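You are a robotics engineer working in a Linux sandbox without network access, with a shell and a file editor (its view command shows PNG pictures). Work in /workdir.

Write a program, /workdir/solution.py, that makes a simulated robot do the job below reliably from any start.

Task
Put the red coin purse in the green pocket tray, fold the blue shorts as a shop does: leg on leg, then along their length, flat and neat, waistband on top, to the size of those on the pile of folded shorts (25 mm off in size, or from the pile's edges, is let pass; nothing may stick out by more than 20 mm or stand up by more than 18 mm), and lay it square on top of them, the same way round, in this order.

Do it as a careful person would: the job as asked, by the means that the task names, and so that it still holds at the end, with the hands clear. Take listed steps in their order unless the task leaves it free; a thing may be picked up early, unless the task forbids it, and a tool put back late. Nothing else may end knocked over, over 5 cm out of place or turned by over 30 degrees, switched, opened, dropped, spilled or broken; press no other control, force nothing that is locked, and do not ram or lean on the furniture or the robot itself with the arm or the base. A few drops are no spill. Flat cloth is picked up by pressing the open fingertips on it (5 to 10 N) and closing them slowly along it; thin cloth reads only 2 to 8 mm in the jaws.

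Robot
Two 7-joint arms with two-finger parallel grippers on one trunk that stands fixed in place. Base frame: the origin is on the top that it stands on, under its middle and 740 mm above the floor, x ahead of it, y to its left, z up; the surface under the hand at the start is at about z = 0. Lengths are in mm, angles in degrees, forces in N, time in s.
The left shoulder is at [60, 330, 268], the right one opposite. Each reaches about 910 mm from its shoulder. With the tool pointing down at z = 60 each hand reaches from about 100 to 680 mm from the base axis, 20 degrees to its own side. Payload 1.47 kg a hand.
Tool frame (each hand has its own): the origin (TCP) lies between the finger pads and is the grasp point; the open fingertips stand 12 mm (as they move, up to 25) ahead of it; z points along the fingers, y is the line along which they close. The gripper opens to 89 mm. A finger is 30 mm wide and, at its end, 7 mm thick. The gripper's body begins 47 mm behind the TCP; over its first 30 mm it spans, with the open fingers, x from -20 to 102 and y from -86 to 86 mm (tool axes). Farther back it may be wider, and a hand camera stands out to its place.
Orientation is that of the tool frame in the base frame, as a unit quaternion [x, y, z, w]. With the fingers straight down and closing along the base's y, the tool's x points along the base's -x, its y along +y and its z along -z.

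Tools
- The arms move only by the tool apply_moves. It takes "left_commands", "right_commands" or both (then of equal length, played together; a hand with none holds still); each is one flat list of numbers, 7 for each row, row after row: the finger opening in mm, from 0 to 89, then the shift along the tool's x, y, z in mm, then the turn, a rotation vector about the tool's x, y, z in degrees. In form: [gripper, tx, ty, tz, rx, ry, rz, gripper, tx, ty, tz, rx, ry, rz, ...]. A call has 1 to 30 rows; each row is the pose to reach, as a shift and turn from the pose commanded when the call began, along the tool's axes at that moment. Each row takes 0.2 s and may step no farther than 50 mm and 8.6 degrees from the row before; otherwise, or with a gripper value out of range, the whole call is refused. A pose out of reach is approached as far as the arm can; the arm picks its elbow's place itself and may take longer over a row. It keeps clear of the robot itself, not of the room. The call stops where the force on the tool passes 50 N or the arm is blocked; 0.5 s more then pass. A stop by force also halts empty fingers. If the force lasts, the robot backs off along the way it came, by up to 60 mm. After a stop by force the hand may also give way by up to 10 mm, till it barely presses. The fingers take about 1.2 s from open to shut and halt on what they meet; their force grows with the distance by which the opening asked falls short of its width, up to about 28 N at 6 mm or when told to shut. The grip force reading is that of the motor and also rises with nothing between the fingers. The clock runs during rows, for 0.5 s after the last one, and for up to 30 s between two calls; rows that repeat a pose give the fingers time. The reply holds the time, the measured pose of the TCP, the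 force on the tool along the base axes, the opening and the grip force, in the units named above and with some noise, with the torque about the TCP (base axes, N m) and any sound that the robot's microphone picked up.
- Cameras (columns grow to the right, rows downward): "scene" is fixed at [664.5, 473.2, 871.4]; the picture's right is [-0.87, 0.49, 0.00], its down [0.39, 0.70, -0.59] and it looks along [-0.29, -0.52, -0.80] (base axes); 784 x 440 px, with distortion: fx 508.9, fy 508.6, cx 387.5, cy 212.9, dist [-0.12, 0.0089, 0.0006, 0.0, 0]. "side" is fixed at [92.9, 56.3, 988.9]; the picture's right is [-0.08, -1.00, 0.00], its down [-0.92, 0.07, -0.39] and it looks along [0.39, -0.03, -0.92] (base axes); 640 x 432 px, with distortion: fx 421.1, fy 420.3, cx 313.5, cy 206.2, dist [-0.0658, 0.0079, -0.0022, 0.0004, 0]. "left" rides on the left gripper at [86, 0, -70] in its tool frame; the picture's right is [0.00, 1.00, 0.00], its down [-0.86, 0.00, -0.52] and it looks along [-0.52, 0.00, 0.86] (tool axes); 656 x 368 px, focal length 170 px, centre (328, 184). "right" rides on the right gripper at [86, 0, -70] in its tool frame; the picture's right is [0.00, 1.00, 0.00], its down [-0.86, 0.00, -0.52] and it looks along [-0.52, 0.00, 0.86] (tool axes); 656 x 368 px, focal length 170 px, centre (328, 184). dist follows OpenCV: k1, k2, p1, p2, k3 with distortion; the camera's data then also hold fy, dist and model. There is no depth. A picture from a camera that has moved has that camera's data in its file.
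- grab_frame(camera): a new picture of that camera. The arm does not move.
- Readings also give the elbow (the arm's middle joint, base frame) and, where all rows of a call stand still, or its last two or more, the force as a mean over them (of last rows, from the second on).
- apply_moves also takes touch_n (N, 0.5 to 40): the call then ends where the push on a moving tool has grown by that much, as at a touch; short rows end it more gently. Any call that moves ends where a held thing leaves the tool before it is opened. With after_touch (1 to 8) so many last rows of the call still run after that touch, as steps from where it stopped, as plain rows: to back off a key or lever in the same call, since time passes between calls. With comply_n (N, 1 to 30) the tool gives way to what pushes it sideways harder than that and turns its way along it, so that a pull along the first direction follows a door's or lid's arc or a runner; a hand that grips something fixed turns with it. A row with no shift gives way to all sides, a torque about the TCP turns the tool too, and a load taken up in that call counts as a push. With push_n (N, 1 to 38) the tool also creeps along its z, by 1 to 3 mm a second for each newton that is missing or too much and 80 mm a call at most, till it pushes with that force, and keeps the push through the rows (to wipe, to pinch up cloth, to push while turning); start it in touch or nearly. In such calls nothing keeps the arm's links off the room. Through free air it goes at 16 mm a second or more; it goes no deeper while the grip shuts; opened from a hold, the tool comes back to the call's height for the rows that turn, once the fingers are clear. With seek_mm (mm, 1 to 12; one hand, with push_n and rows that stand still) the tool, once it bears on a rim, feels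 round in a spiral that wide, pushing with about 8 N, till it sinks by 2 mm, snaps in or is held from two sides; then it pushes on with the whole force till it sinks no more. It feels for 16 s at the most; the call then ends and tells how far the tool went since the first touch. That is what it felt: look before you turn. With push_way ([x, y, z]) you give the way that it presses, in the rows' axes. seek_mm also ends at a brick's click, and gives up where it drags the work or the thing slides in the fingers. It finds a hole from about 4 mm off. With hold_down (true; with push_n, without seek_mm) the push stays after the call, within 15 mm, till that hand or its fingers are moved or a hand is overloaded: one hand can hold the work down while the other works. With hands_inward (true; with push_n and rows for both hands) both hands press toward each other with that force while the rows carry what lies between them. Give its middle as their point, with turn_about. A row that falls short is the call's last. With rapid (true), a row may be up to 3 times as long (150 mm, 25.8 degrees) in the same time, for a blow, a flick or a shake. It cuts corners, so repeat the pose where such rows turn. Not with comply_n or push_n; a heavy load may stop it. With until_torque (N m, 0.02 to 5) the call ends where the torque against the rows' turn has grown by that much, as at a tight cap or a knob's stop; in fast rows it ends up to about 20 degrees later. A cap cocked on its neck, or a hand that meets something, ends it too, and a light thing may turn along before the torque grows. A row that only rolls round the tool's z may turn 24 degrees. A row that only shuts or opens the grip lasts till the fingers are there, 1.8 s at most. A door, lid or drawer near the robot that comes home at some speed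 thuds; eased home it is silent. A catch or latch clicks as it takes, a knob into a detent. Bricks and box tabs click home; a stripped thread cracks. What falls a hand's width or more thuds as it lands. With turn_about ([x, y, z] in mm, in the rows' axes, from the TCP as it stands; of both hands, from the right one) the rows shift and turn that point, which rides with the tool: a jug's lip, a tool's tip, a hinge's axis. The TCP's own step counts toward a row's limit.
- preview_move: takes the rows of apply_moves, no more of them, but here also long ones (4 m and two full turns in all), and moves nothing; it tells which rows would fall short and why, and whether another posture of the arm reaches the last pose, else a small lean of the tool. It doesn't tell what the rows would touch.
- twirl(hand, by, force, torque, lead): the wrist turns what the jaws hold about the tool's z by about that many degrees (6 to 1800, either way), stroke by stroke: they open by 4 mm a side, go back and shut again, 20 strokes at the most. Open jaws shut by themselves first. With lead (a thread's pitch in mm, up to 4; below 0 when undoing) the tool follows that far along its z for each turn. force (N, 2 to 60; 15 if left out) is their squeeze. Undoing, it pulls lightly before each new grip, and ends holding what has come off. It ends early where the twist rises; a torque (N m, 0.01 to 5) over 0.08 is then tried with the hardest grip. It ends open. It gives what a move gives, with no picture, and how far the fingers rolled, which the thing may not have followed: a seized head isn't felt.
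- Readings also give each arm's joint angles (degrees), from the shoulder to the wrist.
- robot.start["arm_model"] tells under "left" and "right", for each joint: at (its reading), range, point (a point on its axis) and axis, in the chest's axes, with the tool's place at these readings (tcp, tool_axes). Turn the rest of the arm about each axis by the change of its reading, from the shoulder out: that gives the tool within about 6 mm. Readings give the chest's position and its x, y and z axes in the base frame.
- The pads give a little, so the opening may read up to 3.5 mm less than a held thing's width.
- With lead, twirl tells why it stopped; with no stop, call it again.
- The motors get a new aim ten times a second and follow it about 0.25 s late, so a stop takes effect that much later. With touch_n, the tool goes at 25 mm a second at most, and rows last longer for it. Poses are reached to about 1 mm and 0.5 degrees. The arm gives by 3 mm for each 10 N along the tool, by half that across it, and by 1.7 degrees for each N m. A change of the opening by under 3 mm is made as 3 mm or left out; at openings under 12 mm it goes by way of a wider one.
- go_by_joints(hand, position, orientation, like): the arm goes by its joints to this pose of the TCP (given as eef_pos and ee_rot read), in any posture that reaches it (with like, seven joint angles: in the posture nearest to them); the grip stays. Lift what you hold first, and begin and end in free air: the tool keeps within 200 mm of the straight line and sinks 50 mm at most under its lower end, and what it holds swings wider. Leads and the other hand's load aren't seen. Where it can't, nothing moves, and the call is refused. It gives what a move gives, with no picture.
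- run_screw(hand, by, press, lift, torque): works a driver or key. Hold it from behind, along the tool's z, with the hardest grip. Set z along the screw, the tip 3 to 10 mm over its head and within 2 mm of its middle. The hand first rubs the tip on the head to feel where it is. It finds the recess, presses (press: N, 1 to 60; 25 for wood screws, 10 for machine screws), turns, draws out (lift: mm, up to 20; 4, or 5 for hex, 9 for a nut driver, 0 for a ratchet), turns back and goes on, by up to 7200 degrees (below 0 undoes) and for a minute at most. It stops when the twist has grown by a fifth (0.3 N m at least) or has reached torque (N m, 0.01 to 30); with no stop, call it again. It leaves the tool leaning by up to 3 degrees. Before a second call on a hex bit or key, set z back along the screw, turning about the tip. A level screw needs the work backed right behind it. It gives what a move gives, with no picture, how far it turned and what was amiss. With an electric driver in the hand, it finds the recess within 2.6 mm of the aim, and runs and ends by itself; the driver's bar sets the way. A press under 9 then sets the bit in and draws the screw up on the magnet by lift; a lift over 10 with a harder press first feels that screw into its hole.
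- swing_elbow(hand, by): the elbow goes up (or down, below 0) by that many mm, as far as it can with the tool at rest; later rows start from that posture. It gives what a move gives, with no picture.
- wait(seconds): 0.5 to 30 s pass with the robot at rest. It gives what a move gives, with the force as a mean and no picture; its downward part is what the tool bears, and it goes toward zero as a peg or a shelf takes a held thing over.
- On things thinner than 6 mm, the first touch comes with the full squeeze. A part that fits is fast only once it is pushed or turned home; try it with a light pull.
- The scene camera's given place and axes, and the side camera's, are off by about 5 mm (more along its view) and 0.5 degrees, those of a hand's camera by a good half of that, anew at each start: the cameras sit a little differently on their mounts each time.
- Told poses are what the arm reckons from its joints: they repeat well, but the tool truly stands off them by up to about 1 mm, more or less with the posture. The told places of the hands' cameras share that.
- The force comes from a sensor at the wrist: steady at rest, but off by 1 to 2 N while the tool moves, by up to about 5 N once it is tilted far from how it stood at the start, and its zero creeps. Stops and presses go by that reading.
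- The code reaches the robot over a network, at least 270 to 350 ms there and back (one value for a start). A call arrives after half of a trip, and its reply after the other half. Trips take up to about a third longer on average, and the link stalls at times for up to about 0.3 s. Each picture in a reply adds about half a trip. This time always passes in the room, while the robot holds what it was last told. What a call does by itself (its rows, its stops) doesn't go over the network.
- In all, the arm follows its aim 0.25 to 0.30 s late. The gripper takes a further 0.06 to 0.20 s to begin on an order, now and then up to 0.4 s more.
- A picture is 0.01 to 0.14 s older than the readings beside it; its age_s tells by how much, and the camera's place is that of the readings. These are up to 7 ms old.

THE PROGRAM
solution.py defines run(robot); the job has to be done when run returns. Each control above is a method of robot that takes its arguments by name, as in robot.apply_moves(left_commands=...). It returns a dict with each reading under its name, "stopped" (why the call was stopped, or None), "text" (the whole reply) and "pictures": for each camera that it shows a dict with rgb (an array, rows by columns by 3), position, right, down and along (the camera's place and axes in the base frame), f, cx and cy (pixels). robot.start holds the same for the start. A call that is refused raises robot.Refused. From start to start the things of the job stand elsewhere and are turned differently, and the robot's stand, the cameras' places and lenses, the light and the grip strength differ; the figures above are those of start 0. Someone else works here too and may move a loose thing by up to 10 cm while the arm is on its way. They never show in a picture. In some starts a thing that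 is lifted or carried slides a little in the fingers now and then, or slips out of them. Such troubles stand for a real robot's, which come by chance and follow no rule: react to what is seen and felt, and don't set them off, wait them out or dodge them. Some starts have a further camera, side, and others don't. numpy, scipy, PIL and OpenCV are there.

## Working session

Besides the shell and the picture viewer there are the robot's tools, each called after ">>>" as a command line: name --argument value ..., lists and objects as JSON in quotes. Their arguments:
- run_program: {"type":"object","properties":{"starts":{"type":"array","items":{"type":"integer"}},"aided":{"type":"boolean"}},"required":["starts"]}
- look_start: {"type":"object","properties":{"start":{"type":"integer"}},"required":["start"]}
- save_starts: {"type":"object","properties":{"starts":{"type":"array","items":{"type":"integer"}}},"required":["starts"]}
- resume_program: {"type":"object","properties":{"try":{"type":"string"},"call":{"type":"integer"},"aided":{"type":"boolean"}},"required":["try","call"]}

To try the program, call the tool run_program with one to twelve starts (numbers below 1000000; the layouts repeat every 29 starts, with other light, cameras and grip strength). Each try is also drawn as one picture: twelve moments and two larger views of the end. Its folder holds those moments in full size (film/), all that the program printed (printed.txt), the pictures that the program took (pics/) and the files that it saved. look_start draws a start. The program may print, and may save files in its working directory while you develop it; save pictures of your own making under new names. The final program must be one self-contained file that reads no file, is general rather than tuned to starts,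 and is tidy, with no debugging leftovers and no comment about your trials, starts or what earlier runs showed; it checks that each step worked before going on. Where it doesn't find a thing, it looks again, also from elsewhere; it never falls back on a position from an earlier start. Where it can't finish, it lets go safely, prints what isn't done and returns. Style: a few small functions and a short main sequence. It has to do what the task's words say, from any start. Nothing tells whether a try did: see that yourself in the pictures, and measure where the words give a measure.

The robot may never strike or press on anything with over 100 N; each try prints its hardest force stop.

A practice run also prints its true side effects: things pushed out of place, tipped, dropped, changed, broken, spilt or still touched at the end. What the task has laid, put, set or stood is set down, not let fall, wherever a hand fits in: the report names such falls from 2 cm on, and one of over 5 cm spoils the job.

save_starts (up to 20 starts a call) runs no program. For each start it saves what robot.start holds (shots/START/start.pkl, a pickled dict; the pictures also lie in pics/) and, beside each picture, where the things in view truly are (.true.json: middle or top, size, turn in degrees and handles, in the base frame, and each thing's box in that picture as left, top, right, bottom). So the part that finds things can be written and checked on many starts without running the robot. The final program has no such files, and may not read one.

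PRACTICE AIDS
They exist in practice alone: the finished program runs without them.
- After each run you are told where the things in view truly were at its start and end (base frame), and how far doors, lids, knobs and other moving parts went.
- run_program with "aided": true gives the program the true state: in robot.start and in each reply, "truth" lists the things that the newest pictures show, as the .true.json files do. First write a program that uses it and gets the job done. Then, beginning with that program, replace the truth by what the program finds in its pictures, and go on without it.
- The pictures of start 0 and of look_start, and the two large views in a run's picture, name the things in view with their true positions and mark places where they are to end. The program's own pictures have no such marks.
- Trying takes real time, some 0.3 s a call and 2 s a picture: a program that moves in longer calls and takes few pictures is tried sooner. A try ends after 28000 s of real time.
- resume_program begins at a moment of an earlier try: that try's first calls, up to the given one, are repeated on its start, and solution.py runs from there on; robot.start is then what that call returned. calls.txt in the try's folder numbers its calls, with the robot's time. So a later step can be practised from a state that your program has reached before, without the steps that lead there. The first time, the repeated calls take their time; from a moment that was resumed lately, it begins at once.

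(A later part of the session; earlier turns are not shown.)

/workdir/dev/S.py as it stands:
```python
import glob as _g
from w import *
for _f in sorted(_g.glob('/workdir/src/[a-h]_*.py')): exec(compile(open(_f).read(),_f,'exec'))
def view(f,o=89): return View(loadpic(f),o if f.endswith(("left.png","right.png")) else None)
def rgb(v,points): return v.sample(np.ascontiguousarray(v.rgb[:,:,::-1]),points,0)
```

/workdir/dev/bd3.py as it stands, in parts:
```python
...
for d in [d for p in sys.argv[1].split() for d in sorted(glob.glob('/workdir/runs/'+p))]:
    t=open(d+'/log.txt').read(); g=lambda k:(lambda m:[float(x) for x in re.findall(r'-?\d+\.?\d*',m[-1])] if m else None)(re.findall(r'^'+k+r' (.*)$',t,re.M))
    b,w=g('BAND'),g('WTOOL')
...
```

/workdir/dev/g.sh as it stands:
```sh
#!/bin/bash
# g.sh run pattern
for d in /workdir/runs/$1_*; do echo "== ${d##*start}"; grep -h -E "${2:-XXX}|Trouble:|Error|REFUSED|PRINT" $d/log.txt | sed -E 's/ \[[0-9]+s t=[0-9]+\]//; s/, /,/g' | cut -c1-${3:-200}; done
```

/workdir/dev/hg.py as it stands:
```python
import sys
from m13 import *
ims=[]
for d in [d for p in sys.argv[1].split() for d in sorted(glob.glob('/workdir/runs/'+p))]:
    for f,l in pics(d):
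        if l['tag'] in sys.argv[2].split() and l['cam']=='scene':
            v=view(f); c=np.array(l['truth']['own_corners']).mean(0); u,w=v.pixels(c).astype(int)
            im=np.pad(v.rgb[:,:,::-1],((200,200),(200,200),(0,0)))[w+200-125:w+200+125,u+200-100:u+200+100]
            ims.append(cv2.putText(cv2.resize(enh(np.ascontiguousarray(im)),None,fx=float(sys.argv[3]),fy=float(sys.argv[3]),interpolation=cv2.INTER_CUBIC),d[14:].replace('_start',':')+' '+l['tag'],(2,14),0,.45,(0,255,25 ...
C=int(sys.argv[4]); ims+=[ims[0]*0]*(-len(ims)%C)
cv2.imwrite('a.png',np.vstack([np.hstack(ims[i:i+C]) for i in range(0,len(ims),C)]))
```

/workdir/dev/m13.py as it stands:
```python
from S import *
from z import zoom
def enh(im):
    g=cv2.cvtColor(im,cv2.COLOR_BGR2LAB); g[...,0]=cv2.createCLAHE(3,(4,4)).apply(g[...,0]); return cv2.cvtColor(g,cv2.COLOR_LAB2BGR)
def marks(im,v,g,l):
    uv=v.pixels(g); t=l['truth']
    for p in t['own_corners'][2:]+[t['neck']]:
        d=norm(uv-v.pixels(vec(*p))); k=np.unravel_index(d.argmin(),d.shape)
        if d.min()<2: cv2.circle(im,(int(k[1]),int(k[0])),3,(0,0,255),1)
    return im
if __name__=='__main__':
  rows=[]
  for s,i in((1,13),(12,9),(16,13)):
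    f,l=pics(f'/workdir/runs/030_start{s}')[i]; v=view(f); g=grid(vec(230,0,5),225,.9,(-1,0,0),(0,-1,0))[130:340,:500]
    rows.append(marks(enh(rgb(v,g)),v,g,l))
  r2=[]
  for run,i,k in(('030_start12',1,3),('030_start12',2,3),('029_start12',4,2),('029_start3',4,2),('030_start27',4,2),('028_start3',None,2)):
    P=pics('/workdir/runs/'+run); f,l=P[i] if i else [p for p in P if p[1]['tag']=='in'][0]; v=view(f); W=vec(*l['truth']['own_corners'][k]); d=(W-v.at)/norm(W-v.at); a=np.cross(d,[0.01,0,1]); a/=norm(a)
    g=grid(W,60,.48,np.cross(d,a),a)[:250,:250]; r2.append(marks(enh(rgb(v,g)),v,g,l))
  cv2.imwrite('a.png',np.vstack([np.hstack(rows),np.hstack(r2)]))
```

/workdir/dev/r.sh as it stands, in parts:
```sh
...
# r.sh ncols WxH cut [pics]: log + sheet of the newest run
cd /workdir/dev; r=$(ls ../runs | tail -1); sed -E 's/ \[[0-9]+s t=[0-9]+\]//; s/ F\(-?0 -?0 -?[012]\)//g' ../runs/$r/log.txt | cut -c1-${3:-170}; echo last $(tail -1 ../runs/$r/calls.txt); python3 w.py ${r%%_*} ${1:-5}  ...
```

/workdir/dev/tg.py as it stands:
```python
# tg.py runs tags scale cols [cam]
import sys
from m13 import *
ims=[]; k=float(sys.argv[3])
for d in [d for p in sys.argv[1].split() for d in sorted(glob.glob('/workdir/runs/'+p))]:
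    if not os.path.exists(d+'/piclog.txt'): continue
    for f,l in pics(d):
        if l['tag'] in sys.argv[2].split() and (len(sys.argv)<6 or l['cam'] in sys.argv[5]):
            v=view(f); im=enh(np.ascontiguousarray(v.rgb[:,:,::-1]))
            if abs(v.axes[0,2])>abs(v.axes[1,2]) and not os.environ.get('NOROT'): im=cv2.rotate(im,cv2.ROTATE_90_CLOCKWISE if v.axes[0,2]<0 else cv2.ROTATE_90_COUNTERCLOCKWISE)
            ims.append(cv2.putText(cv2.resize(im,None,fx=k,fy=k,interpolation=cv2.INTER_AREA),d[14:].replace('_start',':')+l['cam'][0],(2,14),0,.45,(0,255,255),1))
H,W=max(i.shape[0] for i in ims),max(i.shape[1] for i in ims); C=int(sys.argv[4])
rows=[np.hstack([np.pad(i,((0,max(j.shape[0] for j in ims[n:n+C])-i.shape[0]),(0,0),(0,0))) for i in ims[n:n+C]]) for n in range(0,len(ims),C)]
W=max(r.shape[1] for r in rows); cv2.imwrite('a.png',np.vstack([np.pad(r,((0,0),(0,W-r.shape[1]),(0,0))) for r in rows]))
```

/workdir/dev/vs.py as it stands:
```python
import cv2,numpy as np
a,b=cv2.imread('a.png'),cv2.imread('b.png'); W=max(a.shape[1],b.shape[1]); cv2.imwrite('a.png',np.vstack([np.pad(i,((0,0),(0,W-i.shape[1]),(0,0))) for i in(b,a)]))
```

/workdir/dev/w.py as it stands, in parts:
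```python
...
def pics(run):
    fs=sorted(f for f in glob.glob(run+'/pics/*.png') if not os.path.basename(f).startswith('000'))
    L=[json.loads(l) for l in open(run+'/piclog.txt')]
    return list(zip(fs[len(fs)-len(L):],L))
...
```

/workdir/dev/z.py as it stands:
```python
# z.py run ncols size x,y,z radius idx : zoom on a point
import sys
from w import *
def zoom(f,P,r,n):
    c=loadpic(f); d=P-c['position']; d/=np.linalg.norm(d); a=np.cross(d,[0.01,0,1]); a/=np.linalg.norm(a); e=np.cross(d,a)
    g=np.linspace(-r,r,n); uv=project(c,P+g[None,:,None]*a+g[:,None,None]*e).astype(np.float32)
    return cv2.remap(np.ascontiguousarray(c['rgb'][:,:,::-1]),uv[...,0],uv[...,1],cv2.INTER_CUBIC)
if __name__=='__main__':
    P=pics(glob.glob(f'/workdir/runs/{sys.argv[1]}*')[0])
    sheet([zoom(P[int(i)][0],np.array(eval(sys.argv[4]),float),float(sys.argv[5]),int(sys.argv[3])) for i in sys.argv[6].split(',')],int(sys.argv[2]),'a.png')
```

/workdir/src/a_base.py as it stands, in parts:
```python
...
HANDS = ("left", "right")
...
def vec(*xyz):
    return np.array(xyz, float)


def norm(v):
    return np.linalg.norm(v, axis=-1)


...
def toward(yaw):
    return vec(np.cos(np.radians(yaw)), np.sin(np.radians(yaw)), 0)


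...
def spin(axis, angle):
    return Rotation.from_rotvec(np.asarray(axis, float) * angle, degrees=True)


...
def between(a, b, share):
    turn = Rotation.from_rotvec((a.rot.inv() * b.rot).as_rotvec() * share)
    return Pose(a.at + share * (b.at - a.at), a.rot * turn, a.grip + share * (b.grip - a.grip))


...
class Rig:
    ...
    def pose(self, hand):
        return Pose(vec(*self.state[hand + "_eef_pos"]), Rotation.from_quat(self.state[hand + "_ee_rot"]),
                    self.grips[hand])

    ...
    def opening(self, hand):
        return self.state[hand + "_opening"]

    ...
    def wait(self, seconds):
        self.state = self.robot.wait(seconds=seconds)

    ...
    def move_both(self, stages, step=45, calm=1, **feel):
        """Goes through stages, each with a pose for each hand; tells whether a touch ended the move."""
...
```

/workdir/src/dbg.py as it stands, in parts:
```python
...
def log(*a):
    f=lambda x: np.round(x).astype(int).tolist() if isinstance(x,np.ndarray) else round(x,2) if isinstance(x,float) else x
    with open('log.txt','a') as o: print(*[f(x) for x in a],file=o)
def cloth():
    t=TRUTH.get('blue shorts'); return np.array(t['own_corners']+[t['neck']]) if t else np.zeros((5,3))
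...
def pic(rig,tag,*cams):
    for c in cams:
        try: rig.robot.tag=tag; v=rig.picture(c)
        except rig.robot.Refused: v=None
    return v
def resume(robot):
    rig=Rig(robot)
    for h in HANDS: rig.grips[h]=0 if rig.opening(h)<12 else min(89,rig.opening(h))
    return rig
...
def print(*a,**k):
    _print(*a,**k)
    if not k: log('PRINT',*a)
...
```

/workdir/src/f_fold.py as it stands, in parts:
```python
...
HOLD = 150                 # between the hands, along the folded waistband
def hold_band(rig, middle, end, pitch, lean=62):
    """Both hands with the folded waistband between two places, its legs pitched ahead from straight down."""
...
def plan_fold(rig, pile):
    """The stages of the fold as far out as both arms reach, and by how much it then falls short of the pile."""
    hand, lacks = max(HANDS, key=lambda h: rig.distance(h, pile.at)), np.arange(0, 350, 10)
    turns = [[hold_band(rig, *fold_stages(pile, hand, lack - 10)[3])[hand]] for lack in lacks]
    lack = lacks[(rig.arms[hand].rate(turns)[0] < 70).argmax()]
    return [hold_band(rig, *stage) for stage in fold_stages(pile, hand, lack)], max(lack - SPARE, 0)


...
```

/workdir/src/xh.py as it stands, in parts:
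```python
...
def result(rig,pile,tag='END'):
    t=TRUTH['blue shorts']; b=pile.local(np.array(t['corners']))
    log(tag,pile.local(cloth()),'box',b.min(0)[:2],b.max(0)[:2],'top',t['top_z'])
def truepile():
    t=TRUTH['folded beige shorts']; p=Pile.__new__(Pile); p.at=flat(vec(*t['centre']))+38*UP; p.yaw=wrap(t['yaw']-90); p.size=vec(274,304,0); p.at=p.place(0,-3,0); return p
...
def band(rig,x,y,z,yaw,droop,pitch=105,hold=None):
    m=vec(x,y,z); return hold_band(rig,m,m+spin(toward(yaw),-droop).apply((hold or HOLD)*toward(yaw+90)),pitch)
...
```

View /workdir/dev/a.png

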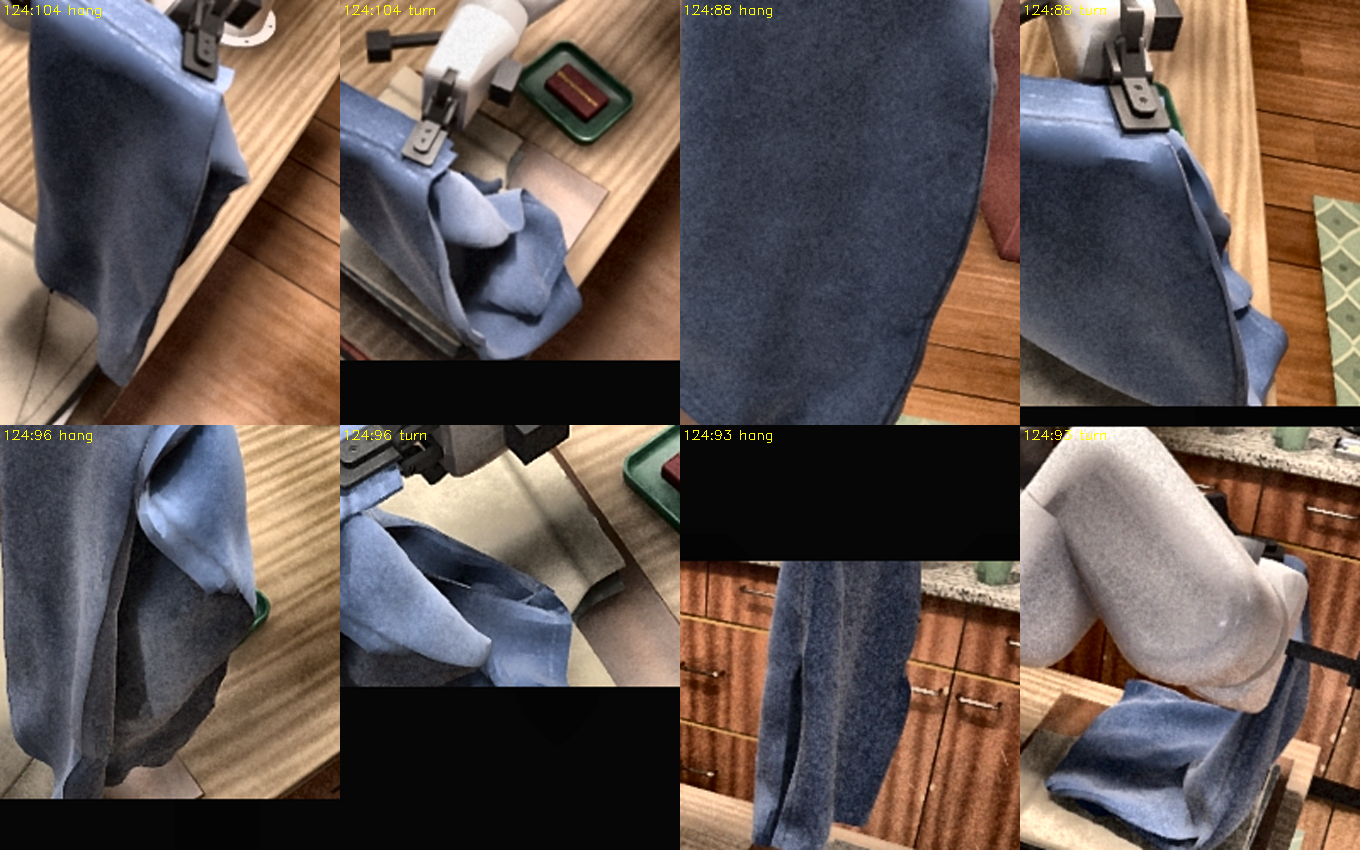

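```bash
cd /workdir/dev; python3 tg.py '124_start104 124_start88 124_start96 124_start93' 'tent' 1 2; cat ../src/x18.py; grep -n "take_middle\|smooth_out\|join_ends\|pinch" ../runs/124_start104/log.txt ../runs/124_start96/log.txt ../runs/124_start88/log.txt | cut -c1-110 | sed 's/..\/runs\///; s/\/log.txt//' | awk '{print $1,$4}' | tr '\n' ' '
```

```text
def ends(rig,tag):
    pic(rig,'pin','right'); p=rig.pose('right'); e=spin(UP,-heading(p.rot.apply([1,0,0]))).apply(cloth()[2:]-p.at)[[1,0,2]]
    log('ST',tag,e,'d',int(e[0,0]-e[1,0]),rig.opening('right'),vec(*rig.state['right_ft_force'])); return e
def run(robot):
    rig=resume(robot); middle,yaw=band_middle(rig.picture('right'),-8)
    if SMOOTH:
        P=lambda x,y,z:pinch_pose(middle+spin(UP,yaw).apply([x,y,z]),tool(yaw+90,0,0),40)
        rig.move('right',Pose(rig.pose('right').at+[0,-40,0])); rig.move('left',Pose(P(150,170,200).at,tool(yaw)),P(150,170,60)); t=rig.move('left',P(150,170,-2),step=5,touch_n=2); z=rig.fingertips('left')[2]; log('ST',t,z)
        rig.move('left',P(120,170+SMOOTH,z),step=12); rig.move('left',P(120,170+SMOOTH,150),Pose(vec(400,250,260),tool(-40,30),89)); rig.move('right',Pose(rig.pose('right').at+[0,40,0]))
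        middle,yaw=band_middle(pic(rig,'pin','right'),-8); log('ST',middle,yaw)
    pose=pinch_pose(middle+INSET*toward(yaw)+14*UP,tool(yaw+3.3),GAP)
    rig.move('right',pose._replace(at=pose.at+40*UP),pose)
    rig.move('right',Pose(rig.pose('right').at-30*UP),step=5,touch_n=4)
    rig.move('right',Pose(),Pose(grip=GAP/2),Pose(grip=SHUT),push_n=PUSH); ends(rig,'pinch'); s=flat(rig.pose('right').at)
    for p in PATH:
        if np.isscalar(p): rig.move('right',Pose(grip=p)); ends(rig,p); rig.move('right',Pose(grip=0))
        else: rig.move('right',Pose(s+spin(UP,yaw).apply(p)),step=25)
        ends(rig,p)
124_start104:34:#36 pinch 124_start104:35:#37 pinch 124_start104:64:#64 smooth_out 124_start104:65:#65 smooth_out 124_start104:66:#66 smooth_out 124_start104:67:#67 smooth_out 124_start104:68:#68 take_middle 124_start104:69:#69 take_middle 124_start104:72:#70 take_middle 124_start104:74:#72 pinch 124_start104:75:#73 pinch 124_start104:76:#74 join_ends 124_start104:77:#75 join_ends* 124_start104:78:#77 join_ends 124_start104:81:#79 join_ends 124_start104:82:#80 join_ends 124_start96:31:#33 pinch 124_start96:32:#34 pinch 124_start96:74:#73 smooth_out 124_start96:75:#74 smooth_out 124_start96:76:#75 smooth_out 124_start96:77:#76 take_middle 124_start96:78:#77 take_middle 124_start96:81:#78 take_middle 124_start96:83:#80 pinch 124_start96:84:#81 pinch 124_start96:85:#82 join_ends 124_start96:86:#83 join_ends* 124_start96:87:#85 join_ends 124_start96:90:#87 join_ends 124_start96:91:#88 join_ends 124_start88:41:#44 pinch 124_start88:42:#45 pinch 124_start88:83:#83 smooth_out 124_start88:84:#84 smooth_out 124_start88:85:#85 smooth_out 124_start88:86:#86 smooth_out 124_start88:87:#87 take_middle 124_start88:88:#88 take_middle 124_start88:91:#89 take_middle 124_start88:93:#91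 pinch 124_start88:94:#92 pinch 124_start88:95:#93 join_ends 124_start88:96:#94 join_ends* 124_start88:97:#96 join_ends 124_start88:100:#98 join_ends 124_start88:101:#99 join_ends 
```

View /workdir/dev/a.png

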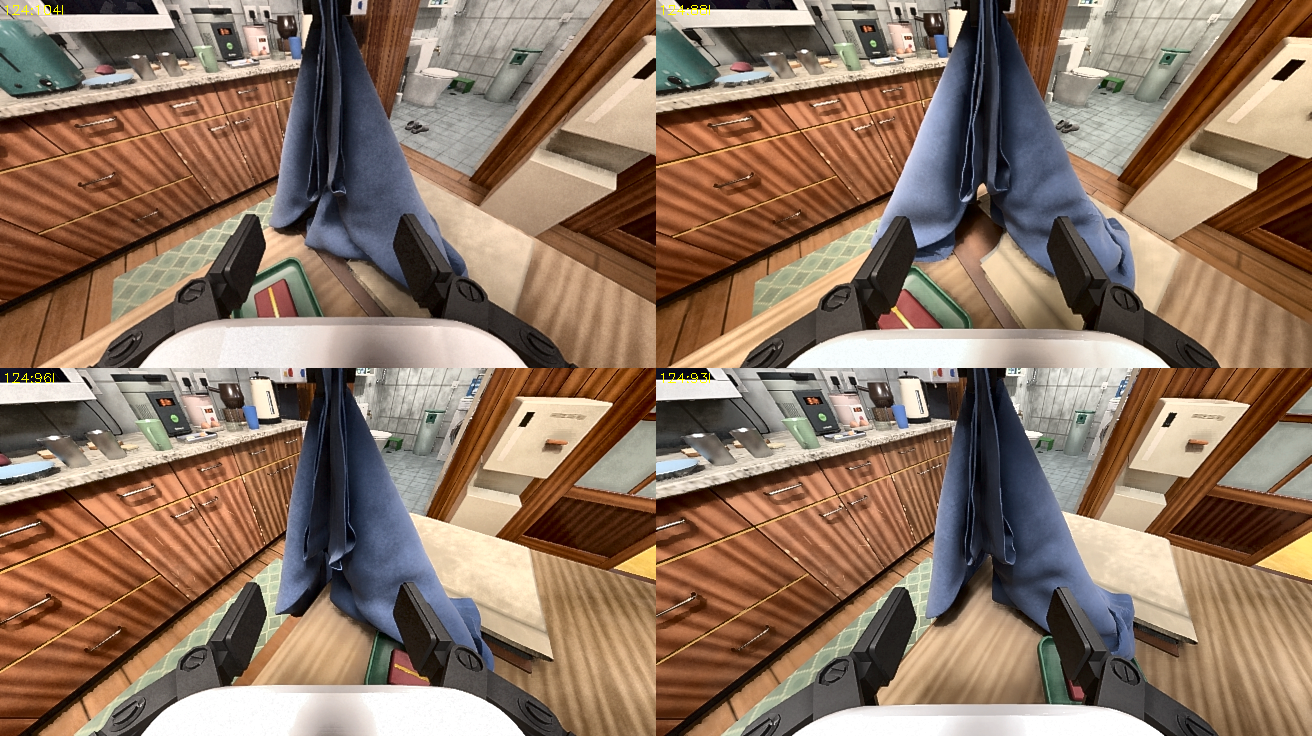

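```bash
cd /workdir/src; cat > x20.py <<'E'
def run(robot):
    rig=resume(robot); pic(rig,'hang','scene'); pile=truepile()
    for n,(height, droop, pitch) in enumerate(((500, 50, 60), (605, 35, 60), (605, 15, 105), (605, 35, 60), (605, 15, 105))):
        middle = vec(450, -40, height)
        end = middle + spin(toward(-10), -droop).apply(HOLD * toward(80))
        st=hold_band(rig, middle, end, pitch)
        if n==0:
            rig.move_both([{h:between(rig.pose(h),st[h]._replace(grip=0),.5) for h in HANDS}]); pic(rig,'hang','scene')
        rig.move_both([st] * 2, calm=3); pic(rig,'hang','scene')
    stages,short=plan_fold(rig,pile); rig.move_both(stages[:1], calm=8); rig.wait(2); pic(rig,'hang','scene'); result(rig,pile,'HANG')
E
./mk x20.py
```

```text
(no output)
```

>>> resume_program --try "124_start104" --call 80 --aided true

```text
start 104: the program ran to its end; ended at 201 s after 16 calls; force stops 0; side effects: din shorts is still touched; picture: runs/125_start104/film.png
truly, at the start (base frame, mm): red coin purse middle [237.0, -163.0, 10.0], turned 149.0 degrees; din dish top [370.0, 65.0, 4.0], turned 125.0 degrees; blue shorts middle [262.0, -485.0, 34.0], its own corners (two of the hem, then the upper outer ends) [[292.0, -520.0, 1.0], [362.0, -411.0, 1.0], [278.0, -350.0, 5.0], [169.0, -453.0, 2.0]], the middle of its top edge [291.0, -412.0, 1.0], 18% lying open; folded beige shorts middle [519.0, -139.0, 30.0], turned 48.0 degrees; green pocket tray middle [370.0, 65.0, 11.0], turned 125.0 degrees; folded grey shorts middle [541.0, -143.0, 14.0], turned 45.0 degrees; linen board middle [524.0, -138.0, 3.0], turned 46.0 degrees
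truly, at the end (base frame, mm): red coin purse middle [372.0, 67.0, 14.0], turned -145.0 degrees; din dish top [370.0, 65.0, 4.0], turned 125.0 degrees; blue shorts middle [549.0, -22.0, 365.0], its own corners (two of the hem, then the upper outer ends) [[549.0, 41.0, 151.0], [647.0, -15.0, 87.0], [555.0, 51.0, 510.0], [539.0, 44.0, 505.0]], the middle of its top edge [433.0, -53.0, 556.0], 10% lying open
```

>>> resume_program --try "124_start96" --call 88 --aided true

```text
start 96: the program ran to its end; ended at 215 s after 16 calls; force stops 0; side effects: din shorts is still touched; picture: runs/126_start96/film.png
truly, at the start (base frame, mm): red coin purse middle [280.0, -371.0, 10.0], turned 152.0 degrees; din dish top [370.0, -146.0, 4.0], turned 143.0 degrees; blue shorts middle [264.0, -629.0, 34.0], its own corners (two of the hem, then the upper outer ends) [[294.0, -665.0, 1.0], [364.0, -555.0, 1.0], [279.0, -494.0, 5.0], [171.0, -597.0, 2.0]], the middle of its top edge [292.0, -556.0, 1.0], 18% lying open; green pocket tray middle [370.0, -146.0, 11.0], turned 143.0 degrees; folded beige shorts middle [551.0, -325.0, 30.0], turned 44.0 degrees; linen board middle [556.0, -324.0, 3.0], turned 42.0 degrees; folded grey shorts middle [573.0, -331.0, 14.0], turned 41.0 degrees
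truly, at the end (base frame, mm): red coin purse middle [369.0, -144.0, 14.0], turned -127.0 degrees; din dish top [370.0, -146.0, 4.0], turned 143.0 degrees; blue shorts middle [580.0, -221.0, 360.0], its own corners (two of the hem, then the upper outer ends) [[598.0, -183.0, 149.0], [671.0, -209.0, 91.0], [594.0, -151.0, 510.0], [592.0, -149.0, 498.0]], the middle of its top edge [455.0, -229.0, 552.0], 10% lying open
```

```bash
cd /workdir/dev; ls ../runs | tail -2; python3 hg.py '125_* 126_*' hang 1 8; ./g.sh '12[56]' '^(HANG|CRASH)'
```

```text
125_start104
126_start96
== 104
HANG [[-97,158,113],[14,181,49],[-100,168,472],[-108,152,467],[-121,9,518]] box [-132,2] [26,202] top 560.0
== 96
HANG [[-69,135,111],[-1,169,53],[-95,155,472],[-98,155,460],[-136,1,514]] box [-136,-17] [16,204] top 560.0
```

View /workdir/dev/a.png

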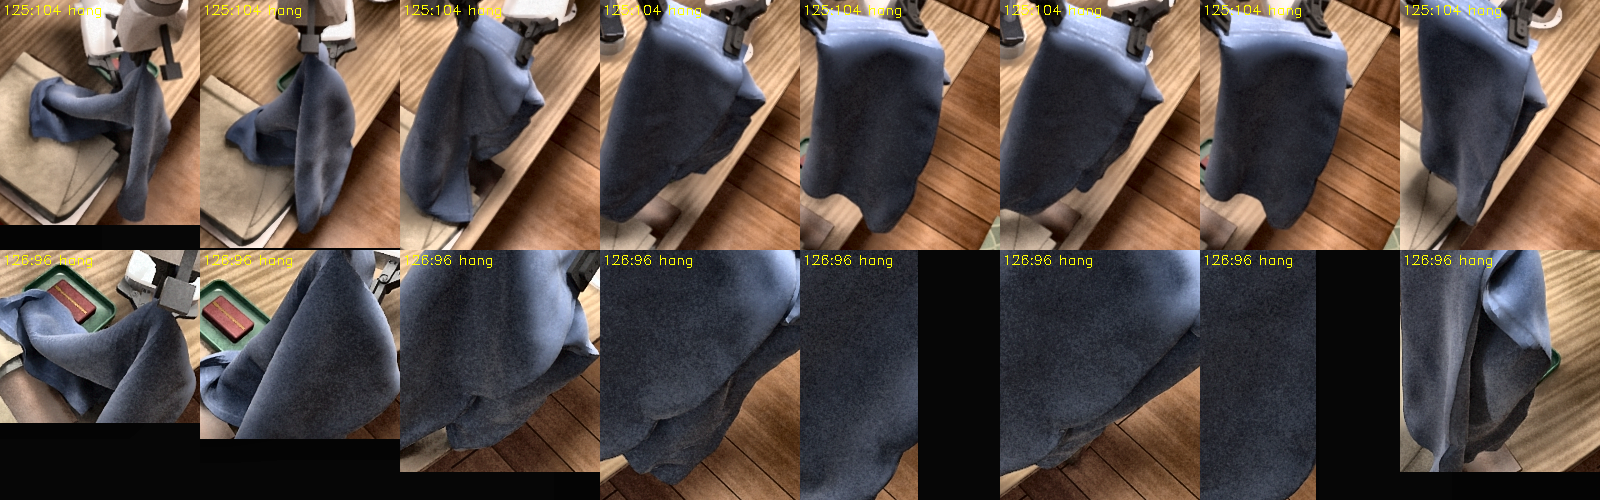

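```bash
cd /workdir/dev; ls ../runs/125_start104/film ../runs/126_start96/film | tr '\n' ' '; python3 tg.py '124_start104 124_start96 124_start93' 'r0' 1.2 3; cp a.png b.png; python3 -c "
import cv2,numpy as np
a=cv2.imread('../runs/125_start104/film.png'); print(a.shape)
"
```

```text
../runs/125_start104/film: 00_0s.png 01_17s.png 02_35s.png 03_53s.png 04_78s.png 05_102s.png 06_113s.png 07_143s.png 08_172s.png 09_181s.png 10_190s.png 11_201s.png  ../runs/126_start96/film: 00_0s.png 01_19s.png 02_41s.png 03_58s.png 04_77s.png 05_98s.png 06_128s.png 07_156s.png 08_189s.png 09_194s.png 10_204s.png 11_215s.png (1000, 1280, 3)
```

View /workdir/dev/a.png

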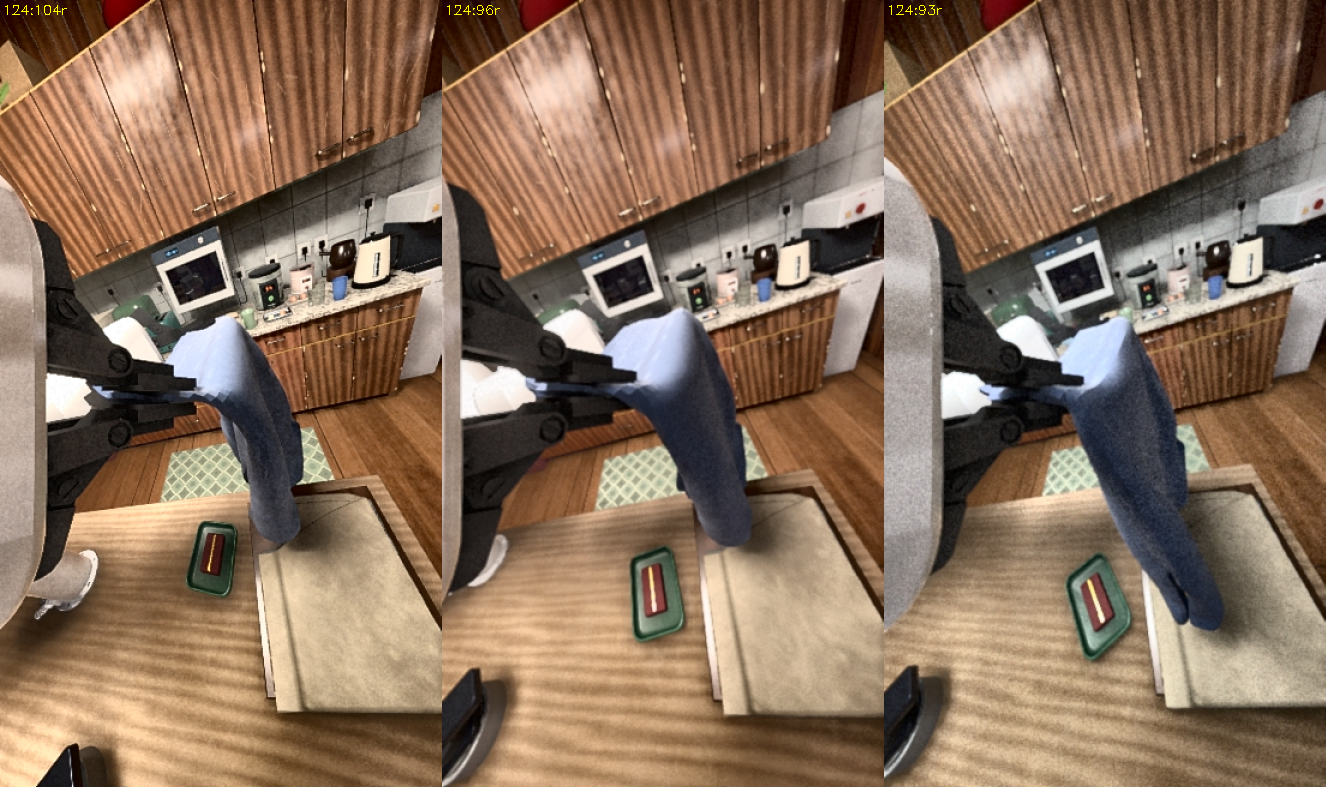

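```bash
cd /workdir/dev; for d in ../runs/124_* ../runs/108_*; do echo ${d##*/} $(grep -h -E "PICK|scene spread" $d/log.txt | sed -E 's/.*spread//' | tr '\n' ' '); done; python3 hg.py '124_start104 124_start96 124_start88 108_start66 124_start100' spread 1.5 5; python3 tg.py '124_start104 124_start96 124_start88 108_start66' spread .9 2
```

```text
124_start100 PICK right 1.0 [[522,-222,80],[587,118,66],[562,134,513],[543,-164,554],[490,4,503]] 554.0
124_start104 PICK right -1.0 [[544,-153,48],[595,100,93],[530,191,534],[555,-144,523],[497,28,520]] 567.0
124_start111 PICK right 1.0 [[498,-260,58],[611,39,82],[575,89,523],[499,-228,534],[551,-63,517]] 564.0
124_start112 PICK right 1.0 [[471,-211,75],[623,60,65],[577,98,514],[520,-205,551],[485,-26,506]] 554.0
124_start113 PICK right -1.0 [[567,-195,54],[581,139,81],[548,158,522],[549,-160,529],[493,8,511]] 562.0
124_start87 PICK right 1.0 [[507,-140,71],[551,148,66],[549,167,524],[558,-138,545],[485,22,495]] 553.0
124_start88 PICK right 1.0 [[519,-162,74],[537,121,79],[542,175,524],[560,-133,544],[484,27,503]] 557.0
124_start89 PICK right -1.0 [[560,-194,58],[527,125,80],[543,171,524],[557,-140,528],[490,18,510]] 559.0
124_start90 PICK right 1.0 [[479,-265,72],[644,-6,84],[583,85,525],[500,-228,550],[492,-42,520]] 564.0
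124_start93 PICK right 1.0 [[457,-232,71],[626,43,68],[582,72,517],[501,-228,544],[482,-48,503]] 555.0
124_start95 PICK right 1.0 [[517,-155,74],[545,133,70],[552,160,516],[551,-153,545],[491,18,507]] 557.0
124_start96 PICK right 1.0 [[465,-284,70],[592,93,83],[580,70,523],[501,-228,538],[538,-71,508]] 559.0
108_start58 PICK right 1.0 [[533,-156,66],[598,147,79],[542,175,527],[557,-140,543],[493,34,519]] 565.0
108_start59 h,sense=lift_shorts(rig,at[HEAP]); o=OTHER[h]; log('PICK',h,sense)
108_start60 PICK right -1.0 [[559,-157,48],[611,99,93],[534,188,532],[555,-144,524],[496,32,507]] 568.0
108_start61 PICK right 1.0 [[451,-238,71],[611,39,67],[581,71,517],[499,-230,545],[480,-52,502]] 551.0
108_start62 PICK right 1.0 [[498,-197,69],[635,79,74],[565,129,520],[535,-182,545],[491,-7,507]] 559.0
108_start64 PICK right 1.0 [[485,-270,71],[635,-9,84],[579,86,524],[500,-227,543],[491,-41,517]] 564.0
108_start65 PICK right 1.0 [[481,-219,75],[590,87,72],[572,109,517],[525,-197,552],[490,-18,509]] 558.0
108_start66 PICK right 1.0 [[532,-178,69],[627,89,83],[548,169,523],[550,-155,544],[495,23,515]] 563.0
108_start67
108_start68 PICK right 1.0 [[504,-246,75],[644,35,88],[576,112,525],[518,-204,552],[495,-20,520]] 565.0
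108_start69 PICK right 1.0 [[487,-260,64],[639,-4,83],[583,78,522],[499,-230,539],[494,-43,518]] 564.0
108_start70 PICK right 1.0 [[537,-219,67],[636,64,85],[563,138,525],[533,-182,541],[495,0,518]] 566.0
```

View /workdir/dev/a.png

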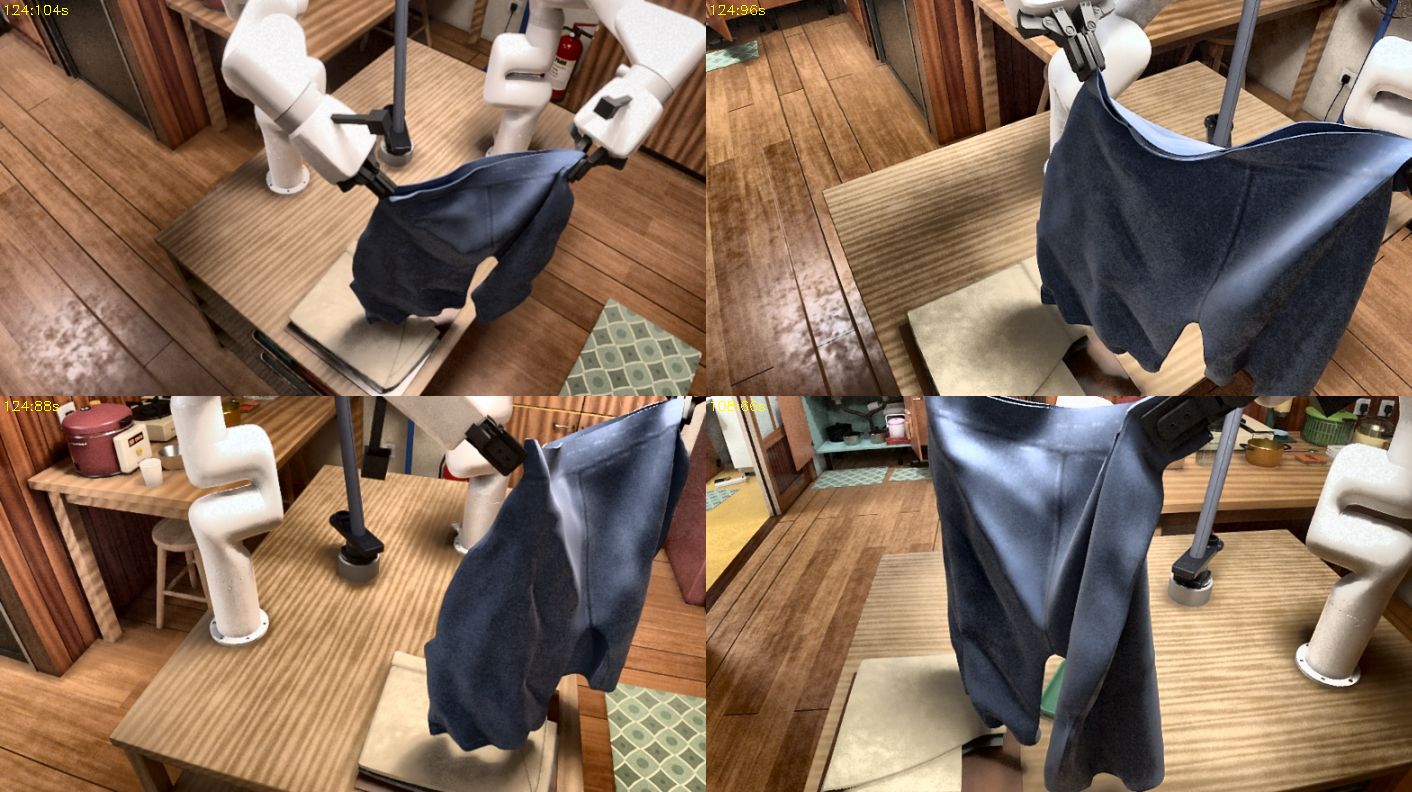

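```bash
cd /workdir/src; cat > x20.py <<'E'
def st3(rig,tag):
    rig.wait(1); pic(rig,'hang','scene'); c=cloth(); log('ST',tag,'len',norm(c[:2]-c[[3,2]]),'gap',int(norm(c[0]-c[1])),rig.opening('left'),rig.opening('right'))
def run(robot):
    rig=resume(robot); pile=truepile()
    for p in PATH:
        rig.move_both([band(rig,*p)] * 2, calm=3); st3(rig,p)
    pic(rig,'c','left','right')
E
cat v; ./v 'PATH=[(400,60,420,40,70,20),(400,90,530,10,55,40),(430,40,605,-10,35,60),(450,-40,605,-10,15,105),(450,-40,605,-10,10,30),(450,-40,605,-50,10,30)]' x20.py
```

```text
#!/bin/bash
# v 'A,B=1,2' experiment.py
cd /workdir/src; (echo "$1"; cat $2) > /tmp/xv.py; ./mk /tmp/xv.py
```

>>> resume_program --try "124_start104" --call 80 --aided true

```text
start 104: the program ran to its end; ended at 208 s after 20 calls; force stops 0; side effects: din shorts is still touched; picture: runs/127_start104/film.png
truly, at the start (base frame, mm): red coin purse middle [237.0, -163.0, 10.0], turned 149.0 degrees; din dish top [370.0, 65.0, 4.0], turned 125.0 degrees; blue shorts middle [262.0, -485.0, 34.0], its own corners (two of the hem, then the upper outer ends) [[292.0, -520.0, 1.0], [362.0, -411.0, 1.0], [278.0, -350.0, 5.0], [169.0, -453.0, 2.0]], the middle of its top edge [291.0, -412.0, 1.0], 18% lying open; folded beige shorts middle [519.0, -139.0, 30.0], turned 48.0 degrees; green pocket tray middle [370.0, 65.0, 11.0], turned 125.0 degrees; folded grey shorts middle [541.0, -143.0, 14.0], turned 45.0 degrees; linen board middle [524.0, -138.0, 3.0], turned 46.0 degrees
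truly, at the end (base frame, mm): red coin purse middle [372.0, 67.0, 14.0], turned -145.0 degrees; blue shorts middle [559.0, 31.0, 391.0], its own corners (two of the hem, then the upper outer ends) [[539.0, 115.0, 211.0], [649.0, 61.0, 99.0], [588.0, 70.0, 583.0], [570.0, 71.0, 588.0]], the middle of its top edge [459.0, -48.0, 602.0], 10% lying open
```

```bash
cd /workdir/dev; python3 hg.py '127_*' hang 1.2 6; cp a.png b.png; python3 tg.py '127_*' c .8 2; python3 vs.py; ./g.sh '127' '^(ST|CRASH)'
```

```text
== 104
ST (400,60,420,40,70,20) len [304,385] gap 290 7.2 5.6
ST (400,90,530,10,55,40) len [367,427] gap 187 7.2 5.6
ST (430,40,605,-10,35,60) len [368,455] gap 212 7.2 5.6
ST (450,-40,605,-10,15,105) len [348,432] gap 128 7.2 5.6
ST (450,-40,605,-10,10,30) len [382,480] gap 158 7.2 5.6
ST (450,-40,605,-50,10,30) len [381,488] gap 166 7.2 5.6
```

View /workdir/dev/a.png

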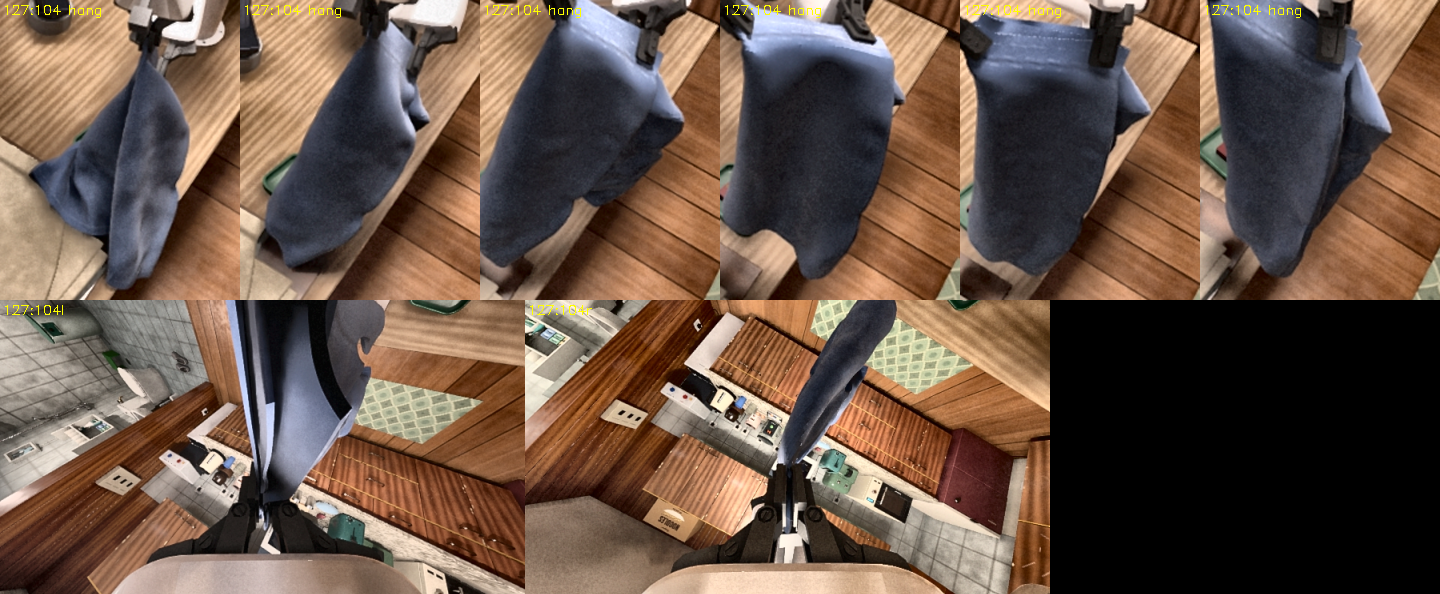

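```bash
cd /workdir/dev; python3 -c "
from m13 import *
ims=[]
for f,l in pics('/workdir/runs/127_start104'):
    if l['tag']=='c':
        v=view(f); ims.append(cv2.resize(enh(np.ascontiguousarray(v.rgb[:300,240:520,::-1])),None,fx=2.2,fy=2.2,interpolation=cv2.INTER_CUBIC))
cv2.imwrite('a.png',np.hstack(ims))
"
```

```text
(no output)
```

View /workdir/dev/a.png

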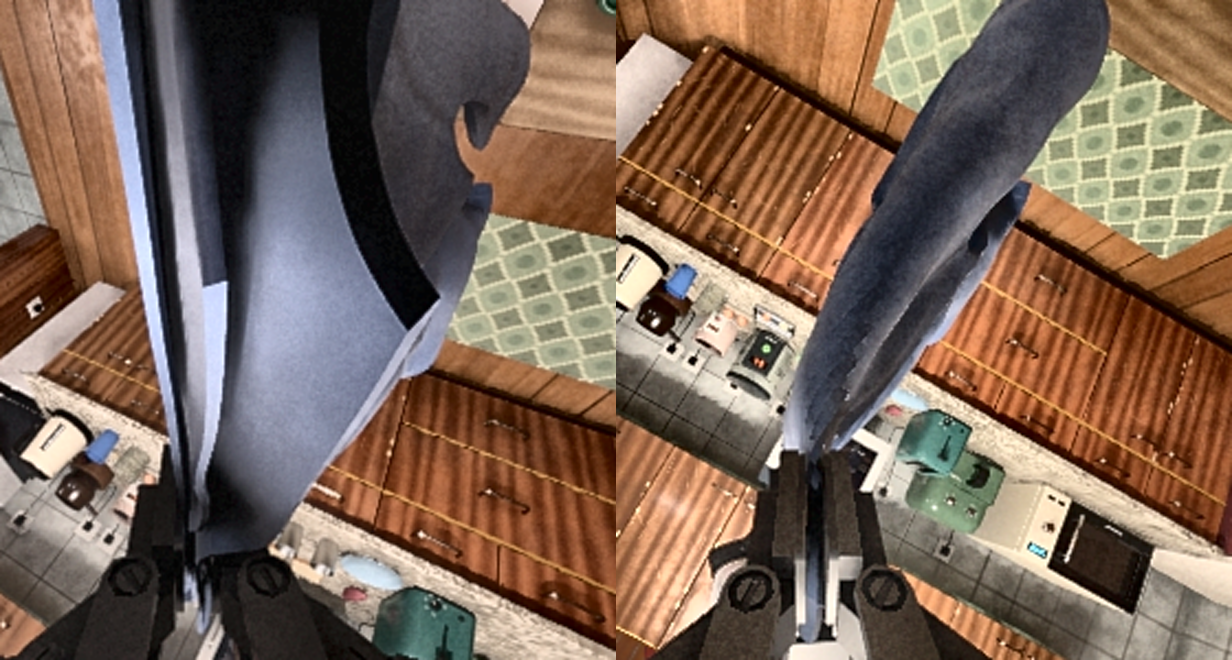

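```bash
cd /workdir/dev; for s in 104 96 88; do ls ../runs/124_start$s/pics | head -8 | tr '\n' ' '; echo; done; python3 -c "
import cv2,numpy as np
a=cv2.imread('../runs/127_start104/film.png'); cv2.imwrite('a.png',a[520:])
"
```

```text
000_left.json 000_left.png 000_right.json 000_right.png 000_scene.json 000_scene.png 000_side.json 000_side.png 
000_left.json 000_left.png 000_right.json 000_right.png 000_scene.json 000_scene.png 000_side.json 000_side.png 
000_left.json 000_left.png 000_right.json 000_right.png 000_scene.json 000_scene.png 000_side.json 000_side.png 
```

View /workdir/dev/a.png

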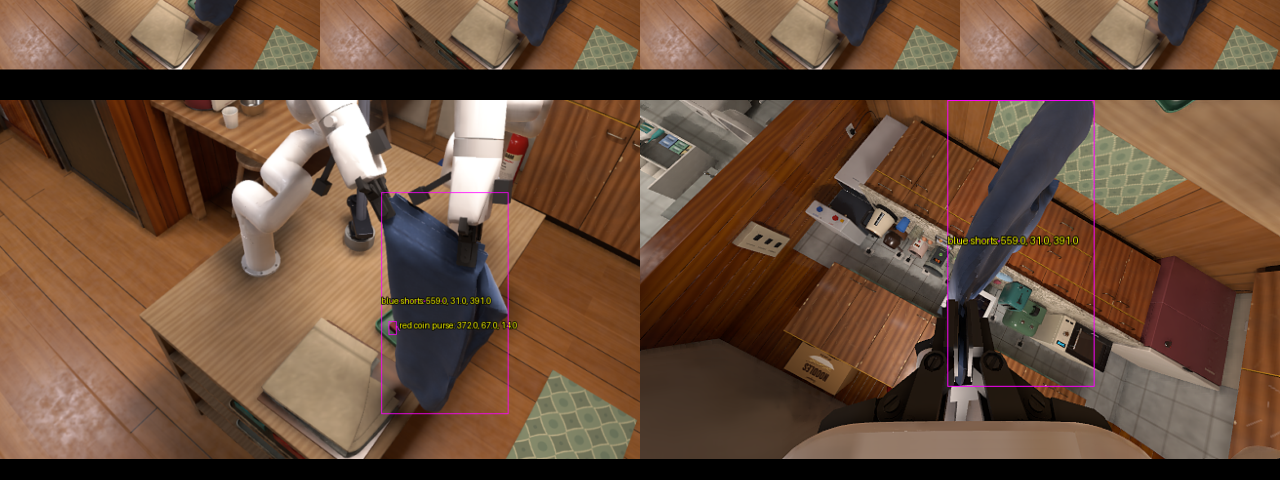

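```bash
cd /workdir/src; sed -i "s/rig.wait(1); pic(rig,'hang','scene');/rig.wait(1); pic(rig,'c',*CAMS);/; s/    pic(rig,'c','left','right')//; s/pile=truepile()/pile=truepile(); st3(rig,'0')/" x20.py; ./v 'CAMS=("side","left");PATH=[(400,60,420,40,70,20),(430,40,605,-10,35,60),(450,-40,605,10,15,105)]' x20.py; cd ../dev; sed -i "s/and l\['cam'\]=='scene'//; s/u,w=v.pixels(c).astype(int)/u,w=v.pixels(c).astype(int) if l['cam'] in 'scene side' else (370,130)/" hg.py
```

```text
(no output)
```

>>> resume_program --try "124_start104" --call 80 --aided true

```text
start 104: the program ran to its end; ended at 197 s after 15 calls; force stops 0; side effects: din shorts is still touched; picture: runs/128_start104/film.png
truly, at the start (base frame, mm): red coin purse middle [237.0, -163.0, 10.0], turned 149.0 degrees; din dish top [370.0, 65.0, 4.0], turned 125.0 degrees; blue shorts middle [262.0, -485.0, 34.0], its own corners (two of the hem, then the upper outer ends) [[292.0, -520.0, 1.0], [362.0, -411.0, 1.0], [278.0, -350.0, 5.0], [169.0, -453.0, 2.0]], the middle of its top edge [291.0, -412.0, 1.0], 18% lying open; folded beige shorts middle [519.0, -139.0, 30.0], turned 48.0 degrees; green pocket tray middle [370.0, 65.0, 11.0], turned 125.0 degrees; folded grey shorts middle [541.0, -143.0, 14.0], turned 45.0 degrees; linen board middle [524.0, -138.0, 3.0], turned 46.0 degrees
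truly, at the end (base frame, mm): red coin purse middle [372.0, 67.0, 14.0], turned -145.0 degrees; din dish top [370.0, 65.0, 4.0], turned 125.0 degrees; blue shorts middle [484.0, 86.0, 422.0], its own corners (two of the hem, then the upper outer ends) [[441.0, 137.0, 208.0], [541.0, 160.0, 145.0], [427.0, 140.0, 561.0], [421.0, 126.0, 554.0]], the middle of its top edge [453.0, -35.0, 609.0], 10% lying open
```

```bash
cd /workdir/dev; python3 hg.py '128_*' c 1.7 4; ./g.sh '128' '^(ST|CRASH)'
```

```text
== 104
ST 0 len [201,350] gap 339 7.2 5.6
ST (400,60,420,40,70,20) len [303,387] gap 290 7.2 5.6
ST (430,40,605,-10,35,60) len [367,453] gap 205 7.2 5.6
ST (450,-40,605,10,15,105) len [347,432] gap 121 7.2 5.6
```

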